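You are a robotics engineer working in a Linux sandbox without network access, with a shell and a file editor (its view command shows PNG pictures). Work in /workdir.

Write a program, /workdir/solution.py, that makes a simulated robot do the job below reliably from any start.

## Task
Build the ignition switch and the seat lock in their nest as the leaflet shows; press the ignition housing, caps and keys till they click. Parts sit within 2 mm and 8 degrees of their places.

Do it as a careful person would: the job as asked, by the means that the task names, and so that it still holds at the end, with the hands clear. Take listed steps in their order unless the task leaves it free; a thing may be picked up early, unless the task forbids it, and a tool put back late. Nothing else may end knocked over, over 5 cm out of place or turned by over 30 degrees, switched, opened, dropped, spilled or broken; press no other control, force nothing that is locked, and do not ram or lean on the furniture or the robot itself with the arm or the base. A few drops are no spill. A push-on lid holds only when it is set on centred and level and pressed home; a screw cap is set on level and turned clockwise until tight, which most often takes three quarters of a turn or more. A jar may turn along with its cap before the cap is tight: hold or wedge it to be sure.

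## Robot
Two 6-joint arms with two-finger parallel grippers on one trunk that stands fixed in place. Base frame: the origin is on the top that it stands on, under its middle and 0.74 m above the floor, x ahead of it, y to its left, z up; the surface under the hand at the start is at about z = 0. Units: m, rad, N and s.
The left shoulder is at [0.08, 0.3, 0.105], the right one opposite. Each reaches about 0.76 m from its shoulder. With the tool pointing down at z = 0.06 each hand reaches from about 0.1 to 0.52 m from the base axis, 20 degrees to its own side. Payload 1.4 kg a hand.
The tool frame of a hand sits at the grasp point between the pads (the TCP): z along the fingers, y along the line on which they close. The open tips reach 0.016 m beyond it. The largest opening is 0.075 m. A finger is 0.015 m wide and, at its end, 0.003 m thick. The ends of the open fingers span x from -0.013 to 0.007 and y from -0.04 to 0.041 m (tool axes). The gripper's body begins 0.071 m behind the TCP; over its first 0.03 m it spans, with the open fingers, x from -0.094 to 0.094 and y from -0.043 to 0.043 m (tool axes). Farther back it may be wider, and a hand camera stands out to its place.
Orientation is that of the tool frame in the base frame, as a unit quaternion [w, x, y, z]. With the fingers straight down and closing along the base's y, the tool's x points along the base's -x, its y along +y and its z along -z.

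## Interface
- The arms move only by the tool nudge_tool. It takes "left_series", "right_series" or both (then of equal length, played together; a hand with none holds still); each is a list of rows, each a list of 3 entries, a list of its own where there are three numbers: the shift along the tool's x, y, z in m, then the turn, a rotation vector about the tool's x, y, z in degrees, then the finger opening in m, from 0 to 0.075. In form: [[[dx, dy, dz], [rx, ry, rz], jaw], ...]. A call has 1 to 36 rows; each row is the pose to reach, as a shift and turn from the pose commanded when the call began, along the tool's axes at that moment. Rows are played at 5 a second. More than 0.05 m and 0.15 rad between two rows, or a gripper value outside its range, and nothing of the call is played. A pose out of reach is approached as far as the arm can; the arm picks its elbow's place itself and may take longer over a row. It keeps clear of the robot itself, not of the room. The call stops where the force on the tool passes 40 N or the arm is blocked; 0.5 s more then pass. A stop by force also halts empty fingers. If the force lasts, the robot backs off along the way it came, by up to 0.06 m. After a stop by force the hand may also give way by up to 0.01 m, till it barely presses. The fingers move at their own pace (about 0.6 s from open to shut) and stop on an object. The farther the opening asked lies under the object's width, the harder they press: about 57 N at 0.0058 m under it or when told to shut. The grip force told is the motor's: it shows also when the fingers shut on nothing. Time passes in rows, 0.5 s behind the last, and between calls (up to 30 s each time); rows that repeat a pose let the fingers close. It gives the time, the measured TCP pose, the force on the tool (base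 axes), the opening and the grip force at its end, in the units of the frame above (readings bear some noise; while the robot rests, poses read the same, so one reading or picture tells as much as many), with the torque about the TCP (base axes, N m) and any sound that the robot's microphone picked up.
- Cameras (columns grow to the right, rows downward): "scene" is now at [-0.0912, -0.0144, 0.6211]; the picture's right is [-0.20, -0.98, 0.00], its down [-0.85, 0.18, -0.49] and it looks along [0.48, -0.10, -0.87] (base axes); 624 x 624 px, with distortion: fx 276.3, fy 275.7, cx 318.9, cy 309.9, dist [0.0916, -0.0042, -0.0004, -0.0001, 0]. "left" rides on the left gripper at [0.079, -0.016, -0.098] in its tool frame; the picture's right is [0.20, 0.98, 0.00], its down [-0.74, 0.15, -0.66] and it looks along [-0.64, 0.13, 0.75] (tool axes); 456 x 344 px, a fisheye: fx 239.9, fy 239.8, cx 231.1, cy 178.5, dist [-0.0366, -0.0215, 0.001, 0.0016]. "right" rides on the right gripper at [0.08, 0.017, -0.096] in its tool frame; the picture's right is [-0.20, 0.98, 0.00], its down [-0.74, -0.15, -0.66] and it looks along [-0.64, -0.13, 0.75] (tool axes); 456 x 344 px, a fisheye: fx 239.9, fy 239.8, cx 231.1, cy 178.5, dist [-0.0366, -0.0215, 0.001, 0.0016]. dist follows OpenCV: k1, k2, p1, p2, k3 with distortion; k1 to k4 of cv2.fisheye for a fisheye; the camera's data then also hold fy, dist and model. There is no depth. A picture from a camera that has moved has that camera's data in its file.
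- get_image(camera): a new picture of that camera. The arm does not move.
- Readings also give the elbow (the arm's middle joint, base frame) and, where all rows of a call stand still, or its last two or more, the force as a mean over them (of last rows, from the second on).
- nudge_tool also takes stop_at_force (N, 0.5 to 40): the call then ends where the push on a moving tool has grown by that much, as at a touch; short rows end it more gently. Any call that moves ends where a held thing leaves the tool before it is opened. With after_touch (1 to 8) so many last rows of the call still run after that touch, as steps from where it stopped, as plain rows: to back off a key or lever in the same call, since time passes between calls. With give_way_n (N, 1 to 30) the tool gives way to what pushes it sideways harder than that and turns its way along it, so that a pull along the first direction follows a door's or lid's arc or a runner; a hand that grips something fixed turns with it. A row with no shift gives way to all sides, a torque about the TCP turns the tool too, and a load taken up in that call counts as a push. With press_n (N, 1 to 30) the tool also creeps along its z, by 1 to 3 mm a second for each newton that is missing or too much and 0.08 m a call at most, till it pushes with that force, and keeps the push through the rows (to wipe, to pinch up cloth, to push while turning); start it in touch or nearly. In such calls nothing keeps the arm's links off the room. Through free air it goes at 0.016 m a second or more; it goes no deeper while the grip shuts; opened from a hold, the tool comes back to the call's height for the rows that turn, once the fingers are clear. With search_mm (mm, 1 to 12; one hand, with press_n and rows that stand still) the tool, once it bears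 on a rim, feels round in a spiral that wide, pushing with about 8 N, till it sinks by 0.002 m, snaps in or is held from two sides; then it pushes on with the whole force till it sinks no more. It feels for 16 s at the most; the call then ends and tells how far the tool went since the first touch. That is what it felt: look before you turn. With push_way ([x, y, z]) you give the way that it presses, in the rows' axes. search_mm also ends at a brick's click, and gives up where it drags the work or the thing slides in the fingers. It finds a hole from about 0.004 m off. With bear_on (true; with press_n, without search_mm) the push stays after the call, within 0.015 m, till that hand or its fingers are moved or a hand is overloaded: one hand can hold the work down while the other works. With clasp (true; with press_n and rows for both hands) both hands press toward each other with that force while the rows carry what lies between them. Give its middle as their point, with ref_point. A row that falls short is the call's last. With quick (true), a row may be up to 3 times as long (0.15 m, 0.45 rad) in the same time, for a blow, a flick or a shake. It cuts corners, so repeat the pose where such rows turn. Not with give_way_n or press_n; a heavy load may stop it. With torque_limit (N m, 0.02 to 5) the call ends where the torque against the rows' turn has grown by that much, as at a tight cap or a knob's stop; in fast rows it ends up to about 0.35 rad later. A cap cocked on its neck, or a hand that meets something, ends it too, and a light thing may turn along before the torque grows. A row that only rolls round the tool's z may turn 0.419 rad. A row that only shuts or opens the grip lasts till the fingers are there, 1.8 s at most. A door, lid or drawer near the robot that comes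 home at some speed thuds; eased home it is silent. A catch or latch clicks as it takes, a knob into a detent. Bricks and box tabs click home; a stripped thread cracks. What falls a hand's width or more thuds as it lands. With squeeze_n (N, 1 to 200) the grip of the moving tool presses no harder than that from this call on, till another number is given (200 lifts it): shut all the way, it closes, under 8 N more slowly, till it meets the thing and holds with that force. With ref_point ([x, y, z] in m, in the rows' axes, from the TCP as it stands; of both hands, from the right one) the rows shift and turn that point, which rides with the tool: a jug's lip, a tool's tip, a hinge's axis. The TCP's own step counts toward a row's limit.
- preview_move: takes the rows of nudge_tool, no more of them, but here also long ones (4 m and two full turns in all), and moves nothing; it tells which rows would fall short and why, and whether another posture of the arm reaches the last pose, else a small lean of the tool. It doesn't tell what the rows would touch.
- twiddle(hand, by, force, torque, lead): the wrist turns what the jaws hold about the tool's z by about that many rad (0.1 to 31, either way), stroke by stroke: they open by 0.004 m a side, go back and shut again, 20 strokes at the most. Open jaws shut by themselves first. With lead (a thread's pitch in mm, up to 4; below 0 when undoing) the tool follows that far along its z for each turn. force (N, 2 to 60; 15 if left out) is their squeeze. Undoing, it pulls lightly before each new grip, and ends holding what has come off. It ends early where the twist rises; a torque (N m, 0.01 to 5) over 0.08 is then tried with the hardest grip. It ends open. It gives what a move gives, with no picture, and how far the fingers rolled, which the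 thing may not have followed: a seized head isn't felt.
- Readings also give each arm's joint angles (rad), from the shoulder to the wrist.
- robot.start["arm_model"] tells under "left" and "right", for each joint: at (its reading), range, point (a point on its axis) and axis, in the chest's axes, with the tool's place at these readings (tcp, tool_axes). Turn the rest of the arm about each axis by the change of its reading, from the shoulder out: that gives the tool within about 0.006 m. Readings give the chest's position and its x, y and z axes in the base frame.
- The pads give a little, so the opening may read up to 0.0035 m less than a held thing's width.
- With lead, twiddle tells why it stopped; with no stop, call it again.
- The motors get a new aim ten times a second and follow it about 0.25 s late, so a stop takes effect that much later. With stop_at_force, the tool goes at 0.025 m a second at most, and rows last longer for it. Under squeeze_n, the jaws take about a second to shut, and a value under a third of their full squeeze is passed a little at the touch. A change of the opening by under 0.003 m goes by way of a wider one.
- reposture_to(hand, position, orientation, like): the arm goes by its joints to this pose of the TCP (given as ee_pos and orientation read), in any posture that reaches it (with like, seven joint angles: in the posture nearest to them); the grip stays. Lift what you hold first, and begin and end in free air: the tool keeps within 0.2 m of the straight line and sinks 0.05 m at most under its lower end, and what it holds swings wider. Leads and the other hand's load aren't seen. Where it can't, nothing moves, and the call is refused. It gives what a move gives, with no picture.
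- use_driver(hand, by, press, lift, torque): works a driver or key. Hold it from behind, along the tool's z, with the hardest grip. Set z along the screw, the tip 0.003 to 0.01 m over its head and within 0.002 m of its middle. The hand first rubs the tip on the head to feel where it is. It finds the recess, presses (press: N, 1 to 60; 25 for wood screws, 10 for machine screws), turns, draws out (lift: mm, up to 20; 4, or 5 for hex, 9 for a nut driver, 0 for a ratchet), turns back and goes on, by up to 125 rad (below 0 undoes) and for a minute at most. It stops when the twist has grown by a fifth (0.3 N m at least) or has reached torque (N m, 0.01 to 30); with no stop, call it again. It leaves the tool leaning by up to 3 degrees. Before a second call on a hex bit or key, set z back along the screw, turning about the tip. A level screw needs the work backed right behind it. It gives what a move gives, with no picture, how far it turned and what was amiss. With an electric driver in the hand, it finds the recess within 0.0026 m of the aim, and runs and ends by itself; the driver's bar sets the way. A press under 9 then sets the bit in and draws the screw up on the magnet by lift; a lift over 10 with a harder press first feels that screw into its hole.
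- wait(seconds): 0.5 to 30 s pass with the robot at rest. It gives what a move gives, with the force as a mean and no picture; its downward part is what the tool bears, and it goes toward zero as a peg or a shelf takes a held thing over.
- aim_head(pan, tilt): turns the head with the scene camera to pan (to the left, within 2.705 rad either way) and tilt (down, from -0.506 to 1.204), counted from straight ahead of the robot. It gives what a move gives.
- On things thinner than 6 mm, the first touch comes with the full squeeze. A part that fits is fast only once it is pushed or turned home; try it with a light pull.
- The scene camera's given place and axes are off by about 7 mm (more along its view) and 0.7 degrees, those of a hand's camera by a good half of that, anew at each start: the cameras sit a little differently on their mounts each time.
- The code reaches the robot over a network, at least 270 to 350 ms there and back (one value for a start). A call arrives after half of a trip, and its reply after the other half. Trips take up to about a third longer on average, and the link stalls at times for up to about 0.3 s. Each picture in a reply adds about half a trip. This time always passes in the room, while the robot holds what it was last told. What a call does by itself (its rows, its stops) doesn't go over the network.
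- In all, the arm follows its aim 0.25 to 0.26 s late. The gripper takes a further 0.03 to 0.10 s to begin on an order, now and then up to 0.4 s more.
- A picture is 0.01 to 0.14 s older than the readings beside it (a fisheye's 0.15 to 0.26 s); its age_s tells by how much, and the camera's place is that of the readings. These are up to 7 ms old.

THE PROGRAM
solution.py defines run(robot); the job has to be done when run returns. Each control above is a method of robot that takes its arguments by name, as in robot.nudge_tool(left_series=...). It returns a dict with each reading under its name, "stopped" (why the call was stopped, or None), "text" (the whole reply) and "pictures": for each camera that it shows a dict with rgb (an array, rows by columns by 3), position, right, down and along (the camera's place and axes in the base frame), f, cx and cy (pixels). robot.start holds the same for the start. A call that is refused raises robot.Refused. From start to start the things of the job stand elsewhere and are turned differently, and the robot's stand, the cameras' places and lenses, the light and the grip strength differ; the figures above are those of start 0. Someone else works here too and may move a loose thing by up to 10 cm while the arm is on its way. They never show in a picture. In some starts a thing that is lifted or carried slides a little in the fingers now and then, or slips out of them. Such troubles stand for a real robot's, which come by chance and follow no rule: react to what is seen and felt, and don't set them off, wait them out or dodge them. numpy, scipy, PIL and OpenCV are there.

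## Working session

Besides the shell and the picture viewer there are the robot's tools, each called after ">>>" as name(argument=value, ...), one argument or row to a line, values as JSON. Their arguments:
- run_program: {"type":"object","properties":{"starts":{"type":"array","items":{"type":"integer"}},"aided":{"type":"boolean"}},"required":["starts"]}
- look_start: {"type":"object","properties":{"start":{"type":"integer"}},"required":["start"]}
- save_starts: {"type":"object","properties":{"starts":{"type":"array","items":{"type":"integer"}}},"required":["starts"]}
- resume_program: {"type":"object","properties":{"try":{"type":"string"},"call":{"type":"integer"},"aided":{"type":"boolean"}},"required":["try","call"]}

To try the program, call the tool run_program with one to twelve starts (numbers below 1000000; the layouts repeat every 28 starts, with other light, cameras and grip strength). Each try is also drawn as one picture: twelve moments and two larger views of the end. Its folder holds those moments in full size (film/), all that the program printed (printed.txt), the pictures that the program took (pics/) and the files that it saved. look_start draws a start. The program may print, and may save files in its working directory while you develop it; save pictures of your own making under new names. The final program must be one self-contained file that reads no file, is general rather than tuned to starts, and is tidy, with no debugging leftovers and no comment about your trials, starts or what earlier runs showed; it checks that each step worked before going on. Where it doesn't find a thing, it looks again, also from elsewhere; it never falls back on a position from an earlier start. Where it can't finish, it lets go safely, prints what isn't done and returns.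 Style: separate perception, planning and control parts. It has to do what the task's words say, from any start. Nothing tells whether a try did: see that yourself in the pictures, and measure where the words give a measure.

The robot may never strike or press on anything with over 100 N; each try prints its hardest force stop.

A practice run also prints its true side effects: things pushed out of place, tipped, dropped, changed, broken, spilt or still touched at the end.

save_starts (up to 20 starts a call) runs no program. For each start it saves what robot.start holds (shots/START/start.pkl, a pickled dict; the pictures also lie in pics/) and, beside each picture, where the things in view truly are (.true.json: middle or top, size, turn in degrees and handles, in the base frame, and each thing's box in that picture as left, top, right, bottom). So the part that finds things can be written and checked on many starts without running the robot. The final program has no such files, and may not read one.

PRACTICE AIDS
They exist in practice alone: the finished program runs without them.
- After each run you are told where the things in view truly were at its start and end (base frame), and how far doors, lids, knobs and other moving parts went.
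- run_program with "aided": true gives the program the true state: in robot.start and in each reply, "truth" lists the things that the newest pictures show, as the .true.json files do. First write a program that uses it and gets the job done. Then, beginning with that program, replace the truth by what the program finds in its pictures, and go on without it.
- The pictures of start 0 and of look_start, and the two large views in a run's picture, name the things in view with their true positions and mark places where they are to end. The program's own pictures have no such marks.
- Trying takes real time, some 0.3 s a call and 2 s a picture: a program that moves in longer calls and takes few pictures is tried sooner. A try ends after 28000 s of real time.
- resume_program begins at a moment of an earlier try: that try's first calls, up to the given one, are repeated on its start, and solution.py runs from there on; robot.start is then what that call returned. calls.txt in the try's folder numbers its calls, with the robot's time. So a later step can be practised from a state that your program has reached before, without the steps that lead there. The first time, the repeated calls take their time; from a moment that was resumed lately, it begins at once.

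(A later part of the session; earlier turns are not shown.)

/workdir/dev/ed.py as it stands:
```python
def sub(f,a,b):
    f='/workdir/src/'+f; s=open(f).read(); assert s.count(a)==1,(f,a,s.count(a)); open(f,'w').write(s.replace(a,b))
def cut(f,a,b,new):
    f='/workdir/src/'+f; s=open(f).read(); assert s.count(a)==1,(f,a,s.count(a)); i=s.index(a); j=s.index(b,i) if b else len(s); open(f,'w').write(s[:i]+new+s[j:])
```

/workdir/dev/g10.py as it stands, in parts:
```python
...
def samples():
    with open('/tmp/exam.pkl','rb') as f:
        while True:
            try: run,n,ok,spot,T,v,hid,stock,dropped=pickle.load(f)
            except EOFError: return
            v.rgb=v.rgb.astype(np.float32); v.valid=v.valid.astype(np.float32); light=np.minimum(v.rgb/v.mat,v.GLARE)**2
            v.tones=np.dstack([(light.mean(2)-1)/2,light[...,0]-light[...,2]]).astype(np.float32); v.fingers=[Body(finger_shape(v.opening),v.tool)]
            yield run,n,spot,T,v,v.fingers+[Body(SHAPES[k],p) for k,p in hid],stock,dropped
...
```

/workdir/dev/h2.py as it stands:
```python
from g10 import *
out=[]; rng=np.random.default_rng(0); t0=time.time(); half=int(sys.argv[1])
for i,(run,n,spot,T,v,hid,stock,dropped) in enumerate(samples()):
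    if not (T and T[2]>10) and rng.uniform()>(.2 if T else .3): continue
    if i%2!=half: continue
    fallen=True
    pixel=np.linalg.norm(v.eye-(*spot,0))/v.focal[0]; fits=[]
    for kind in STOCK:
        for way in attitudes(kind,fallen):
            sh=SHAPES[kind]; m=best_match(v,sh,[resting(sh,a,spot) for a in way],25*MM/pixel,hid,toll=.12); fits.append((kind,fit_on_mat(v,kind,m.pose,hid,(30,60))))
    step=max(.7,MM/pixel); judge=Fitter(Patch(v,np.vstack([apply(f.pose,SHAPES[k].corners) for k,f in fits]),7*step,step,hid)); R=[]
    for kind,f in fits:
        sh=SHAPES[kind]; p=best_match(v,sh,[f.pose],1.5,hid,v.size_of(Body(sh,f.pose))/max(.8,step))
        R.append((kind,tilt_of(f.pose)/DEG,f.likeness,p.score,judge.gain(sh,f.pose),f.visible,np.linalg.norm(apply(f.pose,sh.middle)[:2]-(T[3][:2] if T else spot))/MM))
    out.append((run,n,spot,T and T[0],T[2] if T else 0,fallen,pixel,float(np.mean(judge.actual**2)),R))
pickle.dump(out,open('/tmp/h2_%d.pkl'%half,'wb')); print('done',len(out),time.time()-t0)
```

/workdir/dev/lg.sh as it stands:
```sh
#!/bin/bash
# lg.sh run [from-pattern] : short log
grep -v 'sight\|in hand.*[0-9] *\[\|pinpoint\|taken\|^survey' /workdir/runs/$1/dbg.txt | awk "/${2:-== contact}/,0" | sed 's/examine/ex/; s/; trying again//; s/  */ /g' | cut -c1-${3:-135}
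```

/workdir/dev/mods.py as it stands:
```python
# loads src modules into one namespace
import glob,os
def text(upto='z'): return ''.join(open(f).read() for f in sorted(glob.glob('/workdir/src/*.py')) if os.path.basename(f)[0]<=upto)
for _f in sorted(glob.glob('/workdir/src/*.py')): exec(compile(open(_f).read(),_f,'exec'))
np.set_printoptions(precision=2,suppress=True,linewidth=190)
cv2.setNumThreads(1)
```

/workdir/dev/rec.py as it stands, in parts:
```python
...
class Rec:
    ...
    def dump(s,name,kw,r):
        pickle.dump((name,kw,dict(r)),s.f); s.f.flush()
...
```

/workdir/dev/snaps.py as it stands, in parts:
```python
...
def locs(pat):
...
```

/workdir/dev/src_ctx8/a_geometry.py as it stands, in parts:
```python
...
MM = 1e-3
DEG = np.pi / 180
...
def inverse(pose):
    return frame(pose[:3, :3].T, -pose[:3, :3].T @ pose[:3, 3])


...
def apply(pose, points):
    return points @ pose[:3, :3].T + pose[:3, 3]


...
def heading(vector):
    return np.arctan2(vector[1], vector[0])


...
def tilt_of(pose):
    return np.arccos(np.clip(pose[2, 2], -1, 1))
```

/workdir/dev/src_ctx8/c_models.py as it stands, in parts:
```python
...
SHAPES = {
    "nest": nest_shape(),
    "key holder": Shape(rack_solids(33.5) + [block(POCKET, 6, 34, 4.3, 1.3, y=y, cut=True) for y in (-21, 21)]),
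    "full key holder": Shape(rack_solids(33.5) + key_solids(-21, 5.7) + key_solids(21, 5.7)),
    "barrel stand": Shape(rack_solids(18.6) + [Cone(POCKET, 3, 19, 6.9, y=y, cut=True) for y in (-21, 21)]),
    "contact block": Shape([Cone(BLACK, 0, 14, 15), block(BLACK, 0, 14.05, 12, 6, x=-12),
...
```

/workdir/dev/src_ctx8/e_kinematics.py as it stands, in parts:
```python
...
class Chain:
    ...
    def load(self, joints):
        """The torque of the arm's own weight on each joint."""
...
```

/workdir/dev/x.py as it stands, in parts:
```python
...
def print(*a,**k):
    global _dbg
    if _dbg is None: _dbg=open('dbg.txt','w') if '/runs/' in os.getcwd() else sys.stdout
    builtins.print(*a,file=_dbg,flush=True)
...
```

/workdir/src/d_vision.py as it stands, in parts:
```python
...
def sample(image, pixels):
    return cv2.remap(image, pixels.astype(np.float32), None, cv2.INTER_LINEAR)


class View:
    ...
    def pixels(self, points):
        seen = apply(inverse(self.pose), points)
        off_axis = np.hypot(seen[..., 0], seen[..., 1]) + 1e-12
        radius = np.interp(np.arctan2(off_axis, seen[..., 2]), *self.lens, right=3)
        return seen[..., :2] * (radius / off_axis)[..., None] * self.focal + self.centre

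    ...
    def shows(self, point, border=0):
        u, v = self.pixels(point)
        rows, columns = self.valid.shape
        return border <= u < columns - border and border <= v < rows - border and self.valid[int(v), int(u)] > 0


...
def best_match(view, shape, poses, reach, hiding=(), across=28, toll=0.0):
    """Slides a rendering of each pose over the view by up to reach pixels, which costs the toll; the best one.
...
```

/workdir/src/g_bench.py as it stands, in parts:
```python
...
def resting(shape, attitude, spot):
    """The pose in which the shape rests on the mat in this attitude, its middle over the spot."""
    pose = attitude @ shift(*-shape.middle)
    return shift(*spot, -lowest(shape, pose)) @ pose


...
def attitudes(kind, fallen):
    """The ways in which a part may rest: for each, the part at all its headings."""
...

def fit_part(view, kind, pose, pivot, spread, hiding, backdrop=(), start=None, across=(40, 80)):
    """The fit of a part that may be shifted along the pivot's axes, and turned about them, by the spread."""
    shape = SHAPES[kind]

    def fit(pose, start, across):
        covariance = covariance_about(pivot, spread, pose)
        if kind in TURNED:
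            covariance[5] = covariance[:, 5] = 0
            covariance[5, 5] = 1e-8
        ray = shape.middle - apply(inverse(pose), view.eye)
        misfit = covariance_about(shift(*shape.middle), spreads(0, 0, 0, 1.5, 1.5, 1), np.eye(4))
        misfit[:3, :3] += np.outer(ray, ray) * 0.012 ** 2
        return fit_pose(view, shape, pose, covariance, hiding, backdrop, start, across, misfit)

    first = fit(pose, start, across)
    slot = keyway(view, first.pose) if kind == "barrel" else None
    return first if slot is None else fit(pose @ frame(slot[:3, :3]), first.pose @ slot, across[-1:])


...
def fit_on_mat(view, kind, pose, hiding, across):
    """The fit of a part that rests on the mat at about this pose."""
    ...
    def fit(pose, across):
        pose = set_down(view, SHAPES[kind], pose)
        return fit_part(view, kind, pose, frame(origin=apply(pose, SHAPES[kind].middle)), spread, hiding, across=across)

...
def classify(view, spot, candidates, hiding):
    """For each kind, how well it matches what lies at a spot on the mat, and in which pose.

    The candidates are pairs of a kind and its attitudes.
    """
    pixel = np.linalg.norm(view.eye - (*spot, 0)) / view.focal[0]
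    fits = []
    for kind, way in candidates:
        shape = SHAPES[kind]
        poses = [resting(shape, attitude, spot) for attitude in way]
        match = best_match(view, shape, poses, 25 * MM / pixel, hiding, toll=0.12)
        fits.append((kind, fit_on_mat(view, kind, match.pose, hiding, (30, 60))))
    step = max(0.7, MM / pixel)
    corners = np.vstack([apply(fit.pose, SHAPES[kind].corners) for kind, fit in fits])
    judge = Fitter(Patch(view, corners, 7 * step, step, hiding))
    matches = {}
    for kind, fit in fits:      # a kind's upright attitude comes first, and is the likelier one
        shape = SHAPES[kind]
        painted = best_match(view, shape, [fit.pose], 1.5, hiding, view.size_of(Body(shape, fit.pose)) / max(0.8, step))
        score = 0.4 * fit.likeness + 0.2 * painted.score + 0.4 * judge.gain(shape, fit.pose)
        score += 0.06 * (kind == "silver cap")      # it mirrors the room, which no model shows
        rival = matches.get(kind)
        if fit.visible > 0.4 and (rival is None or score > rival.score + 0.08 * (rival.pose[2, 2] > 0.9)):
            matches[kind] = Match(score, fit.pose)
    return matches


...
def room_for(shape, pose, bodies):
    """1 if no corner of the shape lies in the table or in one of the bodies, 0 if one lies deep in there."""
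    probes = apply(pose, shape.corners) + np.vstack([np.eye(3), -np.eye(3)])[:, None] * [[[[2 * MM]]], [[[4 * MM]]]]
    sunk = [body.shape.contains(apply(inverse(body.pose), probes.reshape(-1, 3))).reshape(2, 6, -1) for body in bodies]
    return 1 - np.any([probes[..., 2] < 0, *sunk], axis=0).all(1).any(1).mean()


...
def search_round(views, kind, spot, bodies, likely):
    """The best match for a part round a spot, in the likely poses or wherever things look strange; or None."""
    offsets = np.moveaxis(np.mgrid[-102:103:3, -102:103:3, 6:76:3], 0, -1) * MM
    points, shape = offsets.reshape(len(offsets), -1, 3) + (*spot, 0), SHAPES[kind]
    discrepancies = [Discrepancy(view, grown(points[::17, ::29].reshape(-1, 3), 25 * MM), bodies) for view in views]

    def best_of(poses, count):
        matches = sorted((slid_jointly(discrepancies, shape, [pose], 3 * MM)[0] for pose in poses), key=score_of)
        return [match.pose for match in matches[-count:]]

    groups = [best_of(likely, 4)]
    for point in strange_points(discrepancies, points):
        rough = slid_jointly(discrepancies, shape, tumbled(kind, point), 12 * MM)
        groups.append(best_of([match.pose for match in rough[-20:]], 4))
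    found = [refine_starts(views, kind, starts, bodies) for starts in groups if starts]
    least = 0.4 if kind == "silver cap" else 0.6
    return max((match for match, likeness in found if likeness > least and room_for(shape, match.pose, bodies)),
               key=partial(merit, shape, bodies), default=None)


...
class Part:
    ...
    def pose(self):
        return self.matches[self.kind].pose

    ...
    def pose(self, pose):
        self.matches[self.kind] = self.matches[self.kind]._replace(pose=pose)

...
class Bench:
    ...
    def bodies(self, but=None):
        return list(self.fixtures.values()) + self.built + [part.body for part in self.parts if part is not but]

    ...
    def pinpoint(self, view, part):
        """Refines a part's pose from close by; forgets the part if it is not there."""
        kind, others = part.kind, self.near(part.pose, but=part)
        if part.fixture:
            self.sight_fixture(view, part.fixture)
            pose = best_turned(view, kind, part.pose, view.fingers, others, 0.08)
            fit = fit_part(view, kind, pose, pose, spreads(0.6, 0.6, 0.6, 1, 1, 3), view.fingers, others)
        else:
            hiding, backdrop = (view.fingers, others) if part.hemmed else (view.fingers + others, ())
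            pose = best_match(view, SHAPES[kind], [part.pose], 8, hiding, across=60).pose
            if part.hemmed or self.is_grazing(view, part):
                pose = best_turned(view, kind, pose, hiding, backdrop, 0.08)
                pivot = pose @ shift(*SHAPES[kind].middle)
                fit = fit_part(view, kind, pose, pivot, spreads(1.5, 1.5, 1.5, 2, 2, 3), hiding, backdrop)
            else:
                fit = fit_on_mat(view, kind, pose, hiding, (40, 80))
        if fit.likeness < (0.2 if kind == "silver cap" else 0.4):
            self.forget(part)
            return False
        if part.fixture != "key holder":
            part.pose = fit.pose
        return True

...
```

```bash
cd /workdir/dev; cat /tmp/bash_jobs.1000/3c514c949734/stdout | tail -20; ps aux | grep h2.py | head -3; grep -n 'def best_turned\|def room_for\|def merit\|def _streak' ../src/*.py
```

```text
400 examine 0.64 0.65 1.0
406 examine 0.67 0.68 1.0
409 pinpoint 0.52 0.52 1.0
450 examine 0.63 0.64 1.0
done 139 2074.291307449341
done 141 2114.0622889995575
280
('barrel', 'ly') 19 19 [0.39 0.44 0.57 0.63] silve-inv -0.04(0.05) silve-up -0.04(0.24) seat -ly -0.05(0.14) conta-ly -0.09(0.03) key-ly -0.10(0.02)
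('barrel', 'up') 26 26 [0.75 0.8  0.85 0.89] barre-inv -0.21(-0.12) conta-up -0.33(-0.28) conta-ly -0.37(-0.27) ignit-inv -0.44(-0.30) seat -ly -0.45(-0.35)
('black cap', 'inv') 32 32 [0.44 0.57 0.67 0.74] black-up -0.03(0.01) conta-ly -0.10(-0.05) black-ly -0.12(-0.01) conta-inv -0.12(-0.09) conta-up -0.17(-0.13)
('black cap', 'up') 14 14 [0.53 0.6  0.68 0.73] black-inv 0.05(0.07) black-ly 0.02(0.07) conta-ly -0.01(0.01) conta-inv -0.06(-0.04) silve-up -0.23(-0.21)
('contact block', 'inv') 20 20 [0.67 0.67 0.74 0.76] black-ly -0.07(-0.04) conta-ly -0.07(0.02) black-inv -0.09(-0.05) black-up -0.12(-0.08) conta-up -0.19(-0.11)
('contact block', 'ly') 2 2 [0.7  0.71 0.73 0.76] conta-up -0.29(-0.26) barre-ly -0.30(-0.27) silve-inv -0.33(-0.28) seat -ly -0.36(-0.35) silve-ly -0.36(-0.35)
('contact block', 'up') 26 26 [0.86 0.9  0.93 0.95] silve-up -0.26(-0.19) conta-ly -0.27(-0.16) seat -ly -0.43(-0.37) barre-up -0.50(-0.34) silve-ly -0.51(-0.45)
('ignition housing', 'ly') 4 4 [0.53 0.54 0.57 0.68] seat -ly -0.16(-0.14) conta-ly -0.19(-0.14) key-ly -0.21(-0.16) silve-ly -0.23(-0.17) ignit-up -0.25(-0.25)
('ignition housing', 'up') 10 10 [0.16 0.61 0.74 0.79] seat -ly -0.20(0.13) seat -up -0.24(0.20) silve-up -0.25(0.28) silve-ly -0.28(-0.22) silve-inv -0.28(0.33)
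('seat housing', 'ly') 13 13 [0.37 0.55 0.6  0.63] barre-ly -0.08(-0.00) key-ly -0.08(0.02) ignit-ly -0.10(-0.06) conta-ly -0.13(0.08) seat -up -0.23(-0.15)
('seat housing', 'up') 18 18 [0.62 0.64 0.69 0.75] seat -ly -0.12(-0.08) ignit-up -0.18(-0.13) ignit-ly -0.25(-0.15) silve-inv -0.26(-0.23) silve-up -0.27(-0.19)
('silver cap', 'up') 13 13 [0.64 0.65 0.72 0.85] seat -ly -0.11(-0.07) conta-up -0.13(-0.07) seat -up -0.16(-0.12) ignit-up -0.19(-0.10) silve-inv -0.23(-0.07)
(None, 'up') 83 83 [0. 0. 0. 0.] black-ly 0.34(0.49) conta-ly 0.29(0.54) key-ly 0.28(0.58) black-inv 0.23(0.32) silve-inv 0.23(0.35)
agent    10472  0.0  0.0   4320  2640 ?        S    08:08   0:00 grep h2.py
../src/d_vision.py:178:    def _streak(self, shape, pose, face):
../src/g_bench.py:125:def best_turned(view, kind, pose, hiding, backdrop=(), margin=0.0):
../src/g_bench.py:288:def room_for(shape, pose, bodies):
../src/g_bench.py:295:def merit(shape, bodies, match):
```

```bash
cd /workdir/dev; cat > h4.py <<'E'
from g10 import *
out=[]; rng=np.random.default_rng(0); t0=time.time(); half=int(sys.argv[1]); sh=SHAPES['barrel']
for i,(run,n,spot,T,v,hid,stock,dropped) in enumerate(samples()):
    if not (T and T[2]>10 and T[0] in('barrel','seat housing')) and rng.uniform()>(.15 if T else .3): continue
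    if i%2!=half: continue
    pixel=np.linalg.norm(v.eye-(*spot,0))/v.focal[0]
    way=attitudes('barrel',True)[1]
    m=best_match(v,sh,[resting(sh,a,spot) for a in way],25*MM/pixel,hid,toll=.12); f=fit_on_mat(v,'barrel',m.pose,hid,(30,60))
    a=heading(apply(inverse(f.pose),v.eye))+np.array([-.6,-.3,0,.3,.6])
    hue=lambda r,z:sample(v.tones,v.pixels(apply(f.pose,np.c_[r*np.cos(a),r*np.sin(a),z+0*a]*MM))[None])[0,:,1].mean()
    out.append((T and T[0],T[2] if T else 0,run,n,f.likeness,hue(7.5,30.9),hue(6.2,20),np.linalg.norm(apply(f.pose,sh.middle)[:2]-(T[3][:2] if T else spot))/MM))
pickle.dump(out,open('/tmp/h4_%d.pkl'%half,'wb'))
E
export OMP_NUM_THREADS=1; (python h4.py 0 & python h4.py 1; wait); python -c "
import pickle,numpy as np
D=pickle.load(open('/tmp/h4_0.pkl','rb'))+pickle.load(open('/tmp/h4_1.pkl','rb'))
for d in D:
    if d[0]=='barrel' and d[1]>10: print(d[2],d[3],np.round(d[4:],2))
O=[d for d in D if d[0]!='barrel']; print(len(O))
for d in sorted(O,key=lambda d:d[5]-max(d[6],0)*0)[:8]: print(d[:4],np.round(d[4:],2))
"
```

```text
025_start3 340 [ 0.52 -0.34  0.08  0.44]
025_start3 346 [ 0.68 -0.58  0.17  1.19]
025_start3 392 [ 0.69 -0.63  0.09  0.94]
025_start3 400 [ 0.57 -0.53  0.11  0.9 ]
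025_start3 406 [ 0.69 -0.66  0.16  1.16]
025_start3 418 [ 0.62 -0.64  0.11  0.84]
025_start3 424 [ 0.6  -0.63  0.14  0.96]
025_start3 437 [ 0.68 -0.61  0.13  0.82]
025_start3 443 [ 0.66 -0.64  0.14  0.54]
025_start3 452 [ 0.67 -0.56  0.08  1.81]
025_start3 461 [ 0.6  -0.55  0.08  1.55]
025_start3 467 [ 0.44 -0.37  0.1   0.99]
025_start3 334 [ 0.47 -0.38  0.08  1.05]
025_start3 390 [ 0.59 -0.53  0.08  0.81]
025_start3 394 [ 0.64 -0.58  0.19  2.21]
025_start3 412 [ 0.49 -0.46  0.15  4.72]
025_start3 431 [ 0.71 -0.38  0.16  1.74]
025_start3 450 [ 0.6  -0.57  0.11  0.62]
025_start3 459 [ 0.5  -0.44  0.1   0.87]
147
(None, 0, '025_start3', 463) [ 0.66 -0.57  0.1  15.6 ]
('black cap', 180, '017_start20', 157) [-1.92 -0.08  0.    7.35]
(None, 0, '017_start21', 32) [-8.29 -0.05 -0.01  6.56]
('seat housing', 0, '012_start0', 52) [-0.68 -0.03  0.07  6.18]
('seat housing', 0, '014_start0', 48) [-0.41 -0.03  0.08  4.87]
(None, 0, '015_start27', 33) [-8.68 -0.03 -0.02  9.5 ]
(None, 0, '014_start12', 47) [ 5.000e-01 -3.000e-02 -4.000e-02  3.401e+01]
('seat housing', 112, '015_start16', 142) [ 0.27 -0.03  0.34  4.01]
```

```bash
cd /workdir/dev; cat > /tmp/e.py <<'E'
from ed import *
sub('g_bench.py','''def fit_part(view''','''def is_mirroring(view, kind, pose):
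    """Whether this is a part that mirrors the room, which no model shows.  A barrel is known by its blue collar."""
    if kind != "barrel":
        return kind == "silver cap"
    angles = heading(apply(inverse(pose), view.eye)) + np.linspace(-0.6, 0.6, 5)
    rings = np.array([[(radius * np.cos(a), radius * np.sin(a), z) for a in angles] for radius, z in ((7.5, 31), (6.2, 20))])
    collar, shank = sample(view.tones, view.pixels(apply(pose, rings * MM)))[..., 1].mean(1)
    return collar < min(shank, 0) - 0.2


def fit_part(view''')
sub('g_bench.py','''        score += 0.06 * (kind == "silver cap")      # it mirrors the room, which no model shows
''','''        score += (0.2 if kind == "barrel" else 0.06) * is_mirroring(view, kind, fit.pose)
''')
sub('g_bench.py','''(0.2 if kind == "silver cap" else 0.4):''','''(0.2 if is_mirroring(view, kind, fit.pose) else 0.4):''')
sub('g_bench.py','''    least = 0.4 if kind == "silver cap" else 0.6
    return max((match for match, likeness in found if likeness > least and room_for(shape, match.pose, bodies)),
               key=partial(merit, shape, bodies), default=None)''','''    fair = [match for match, likeness in found if room_for(shape, match.pose, bodies)
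            and likeness > (0.4 if any(is_mirroring(view, kind, match.pose) for view in views) else 0.6)]
    return max(fair, key=partial(merit, shape, bodies), default=None)''')
E
python - < /tmp/e.py
cat > h5.py <<'E'
from snaps import *
import mods
half=int(sys.argv[1]); _rs=mods.refine_starts
def rs(views,kind,starts,bodies):
    r=_rs(views,kind,starts,bodies); C.append((r[0].score,r[1],room_for(SHAPES[kind],r[0].pose,bodies),r[0].pose)); return r
mods.refine_starts=rs
for i,(run,b,V,kind,spot,likely,T) in enumerate(locs('0*')):
    if i%2!=half: continue
    if isinstance(spot,str): spot=b.fixtures[spot].pose[:2,3]
    C=[]; t0=time.time()
    m=search_round(V,kind,spot,b.bodies(),[p for p in likely if np.linalg.norm(p[:2,3]-spot)<.1])
    e=lambda p:'%.0fmm/%.0f'%(np.linalg.norm(apply(p,SHAPES[kind].middle)-T[3])/MM,tilt_of(p)/DEG-T[2]) if T else '-'
    print(run,V[0].n,kind[:6],'T',T and ((T[3]/MM).round().astype(int).tolist(),T[2],'d%.0f'%(np.linalg.norm(T[3][:2]-spot)/MM)),'=>',m and e(m.pose),'|',' ; '.join('%.0f %.2f r%.1f %s'%(*c[:3],e(c[3])) for c in sorted(C,key=lambda c:-c[0])[:3]),flush=True)
E
export OMP_NUM_THREADS=1; (timeout 560 python h5.py 0 > /tmp/h5_0.txt 2>&1 & timeout 560 python h5.py 1 > /tmp/h5_1.txt 2>&1; wait); sort /tmp/h5_?.txt | cut -c1-190
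```

```text
017_start20 52 contac T ([14, 41, 22], 0, 'd43') => 0mm/1 | 111 0.95 r1.0 0mm/1 ; 110 0.95 r1.0 0mm/1 ; 110 0.95 r1.0 0mm/1
017_start21 209 seat h T ([-22, -40, 27], 0, 'd46') => 1mm/0 | 39 0.85 r1.0 1mm/0 ; 38 0.85 r1.0 1mm/0 ; 38 0.84 r1.0 1mm/0
023_start19 216 barrel T ([0, 32, 40], 0, 'd32') => None | 3 0.41 r1.0 112mm/13 ; 3 0.41 r1.0 113mm/13 ; 2 0.36 r1.0 122mm/2
023_start19 222 barrel T ([0, 32, 40], 0, 'd237') => 204mm/73 | 44 0.64 r1.0 204mm/73 ; 41 0.55 r1.0 212mm/83 ; 40 0.56 r1.0 216mm/176
023_start19 229 barrel T ([0, 32, 40], 0, 'd286') => 219mm/11 | 17 0.70 r1.0 219mm/11 ; 11 0.62 r1.0 236mm/145 ; 1 0.15 r1.0 387mm/82
023_start19 237 barrel T ([0, 32, 40], 0, 'd214') => None | 31 0.57 r1.0 266mm/128 ; 13 0.68 r0.0 200mm/97 ; 13 0.47 r0.0 264mm/151
025_start3 158 seat h T ([-24, -43, 26], 92, 'd25') => 2mm/-3 | 14 0.60 r1.0 2mm/-3 ; 12 0.54 r1.0 2mm/-6 ; 12 0.56 r0.0 8mm/-30
025_start3 171 seat h T ([-24, -43, 26], 92, 'd30') => 0mm/-1 | 29 0.60 r0.0 3mm/-1 ; 29 0.69 r1.0 0mm/-1 ; 11 0.38 r0.0 8mm/64
025_start3 348 barrel T ([-32, 245, 7], 88, 'd11') => 2mm/2 | 13 0.54 r1.0 2mm/2 ; 5 0.43 r1.0 161mm/-82 ; 5 0.42 r1.0 161mm/-82
025_start3 355 barrel T ([0, 32, 42], 2, 'd84') => 1mm/2 | 41 0.93 r1.0 1mm/2 ; 40 0.93 r1.0 1mm/1 ; 39 0.93 r1.0 2mm/2
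025_start3 98 igniti T ([-24, 95, 19], 16, 'd16') => 1mm/0 | 25 0.81 r0.5 1mm/0 ; 21 0.75 r1.0 2mm/-5 ; 8 0.37 r0.0 23mm/142
```

```bash
cd /workdir/dev; cat > /tmp/e.py <<'E'
from ed import *
sub('g_bench.py','''    fair = [match for match, likeness in found if room_for(shape, match.pose, bodies)
            and likeness > (0.4 if any(is_mirroring(view, kind, match.pose) for view in views) else 0.6)]''','''    least = 0.8 if kind == "barrel" else 0.55
    fair = [match for match, likeness in found if room_for(shape, match.pose, bodies)
            and likeness > (0.4 if any(is_mirroring(view, kind, match.pose) for view in views) else least)]''')
E
python - < /tmp/e.py; cd ..; cat dev/dropstub.py; python dev/dropstub.py 1.0 11 "key,black cap,silver cap"; cat solution.py
```

```text
import sys
chance,seed=float(sys.argv[1]),int(sys.argv[2]); only=sys.argv[3].split(',') if len(sys.argv)>3 and sys.argv[3] else None; span=eval(sys.argv[4]) if len(sys.argv)>4 else (2,50)
open('/workdir/solution.py','w').write(f'''import sys; sys.path.insert(0,'/workdir/dev')
import w, numpy as np
def run(robot):
    w.G.rng=np.random.default_rng([{seed},int(abs(robot.start['left_ee_pos'][2])*1e4+abs(robot.start['right_ee_pos'][2])*1e8)]); w.G.chance={chance}; w.G.only={only}; w.G.span={span}
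    w.run(robot)
''')
import sys; sys.path.insert(0,'/workdir/dev')
import w, numpy as np
def run(robot):
    w.G.rng=np.random.default_rng([11,int(abs(robot.start['left_ee_pos'][2])*1e4+abs(robot.start['right_ee_pos'][2])*1e8)]); w.G.chance=1.0; w.G.only=['key', 'black cap', 'silver cap']; w.G.span=(2, 50)
    w.run(robot)
```

>>> run_program(
  starts=[2,11],
  aided=true,
)

```text
start 2: the program ran to its end; ended at 952 s after 348 calls; force stops 0; side effects: sc cap black is still touched; picture: runs/026_start2/film.png
truly, at the start (base frame, m): contact block middle [0.128, -0.039, 0.01], turned 64.0 degrees; seat lock housing middle [0.37, -0.18, 0.015], turned -51.0 degrees; greased barrel middle [0.014, 0.177, 0.017], turned -120.0 degrees; greased barrel middle [0.389, 0.05, 0.017], turned 139.0 degrees; ignition housing middle [0.165, 0.129, 0.015], turned 80.0 degrees; black face cap middle [0.278, -0.111, 0.008], turned -128.0 degrees; silver face cap middle [0.271, 0.152, 0.008], turned 87.0 degrees; scooter key middle [0.283, -0.231, 0.031], turned -90.0 degrees; scooter key middle [0.283, -0.273, 0.031], turned -90.0 degrees; stock carton middle [0.6, 0.48, 0.045], turned -84.0 degrees; stock carton middle [0.61, -0.47, 0.045], turned -94.0 degrees; leaflet middle [0.549, 0.045, 0.133], turned -85.0 degrees
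truly, at the end (base frame, m): contact block middle [0.15, 0.208, 0.01], turned -52.0 degrees; seat lock housing middle [0.251, -0.044, 0.021], turned -91.0 degrees; greased barrel middle [0.248, -0.043, 0.026], turned -93.0 degrees; greased barrel middle [0.247, 0.032, 0.028], turned -155.0 degrees; ignition housing middle [0.247, 0.032, 0.026], turned -158.0 degrees; black face cap middle [0.247, 0.032, 0.044], turned -50.0 degrees; silver face cap middle [0.271, 0.152, 0.008], turned 87.0 degrees; scooter key middle [0.283, -0.231, 0.031], turned -90.0 degrees; scooter key middle [0.283, -0.273, 0.031], turned -90.0 degrees; leaflet middle [0.549, 0.045, 0.133], turned -85.0 degrees; stock carton middle [0.61, -0.47, 0.045], turned -94.0 degrees
ABORTED

start 11: the program ran to its end; ended at 979 s after 338 calls; force stops 0; side effects: none; picture: runs/026_start11/film.png
truly, at the start (base frame, m): contact block middle [0.177, 0.214, 0.01], turned 159.0 degrees; seat lock housing middle [0.194, 0.022, 0.015], turned 166.0 degrees; greased barrel middle [0.158, 0.098, 0.017], turned 159.0 degrees; greased barrel middle [0.434, -0.172, 0.017], turned -162.0 degrees; ignition housing middle [0.273, -0.204, 0.015], turned 179.0 degrees; black face cap middle [0.177, -0.075, 0.008], turned 92.0 degrees; silver face cap middle [0.133, -0.045, 0.008], turned 2.0 degrees; scooter key middle [0.333, -0.281, 0.031], turned -90.0 degrees; scooter key middle [0.333, -0.323, 0.031], turned -90.0 degrees; stock carton middle [0.65, 0.43, 0.045], turned -84.0 degrees; leaflet middle [0.569, 0.014, 0.133], turned -86.0 degrees; stock carton middle [0.66, -0.52, 0.045], turned -94.0 degrees
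truly, at the end (base frame, m): contact block middle [0.294, -0.02, 0.016], turned -90.0 degrees; seat lock housing middle [0.301, -0.094, 0.021], turned -89.0 degrees; greased barrel middle [0.298, -0.021, 0.04], turned 88.0 degrees; greased barrel middle [0.298, -0.094, 0.026], turned 93.0 degrees; ignition housing middle [0.298, -0.02, 0.035], turned -90.0 degrees; black face cap middle [0.298, -0.02, 0.051], turned 139.0 degrees; silver face cap middle [0.298, -0.094, 0.037], turned -30.0 degrees; scooter key middle [0.346, -0.071, 0.007], turned -180.0 degrees; scooter key middle [0.333, -0.323, 0.031], turned -90.0 degrees; leaflet middle [0.569, 0.014, 0.133], turned -86.0 degrees; stock carton middle [0.65, 0.43, 0.045], turned -84.0 degrees
ABORTED
```

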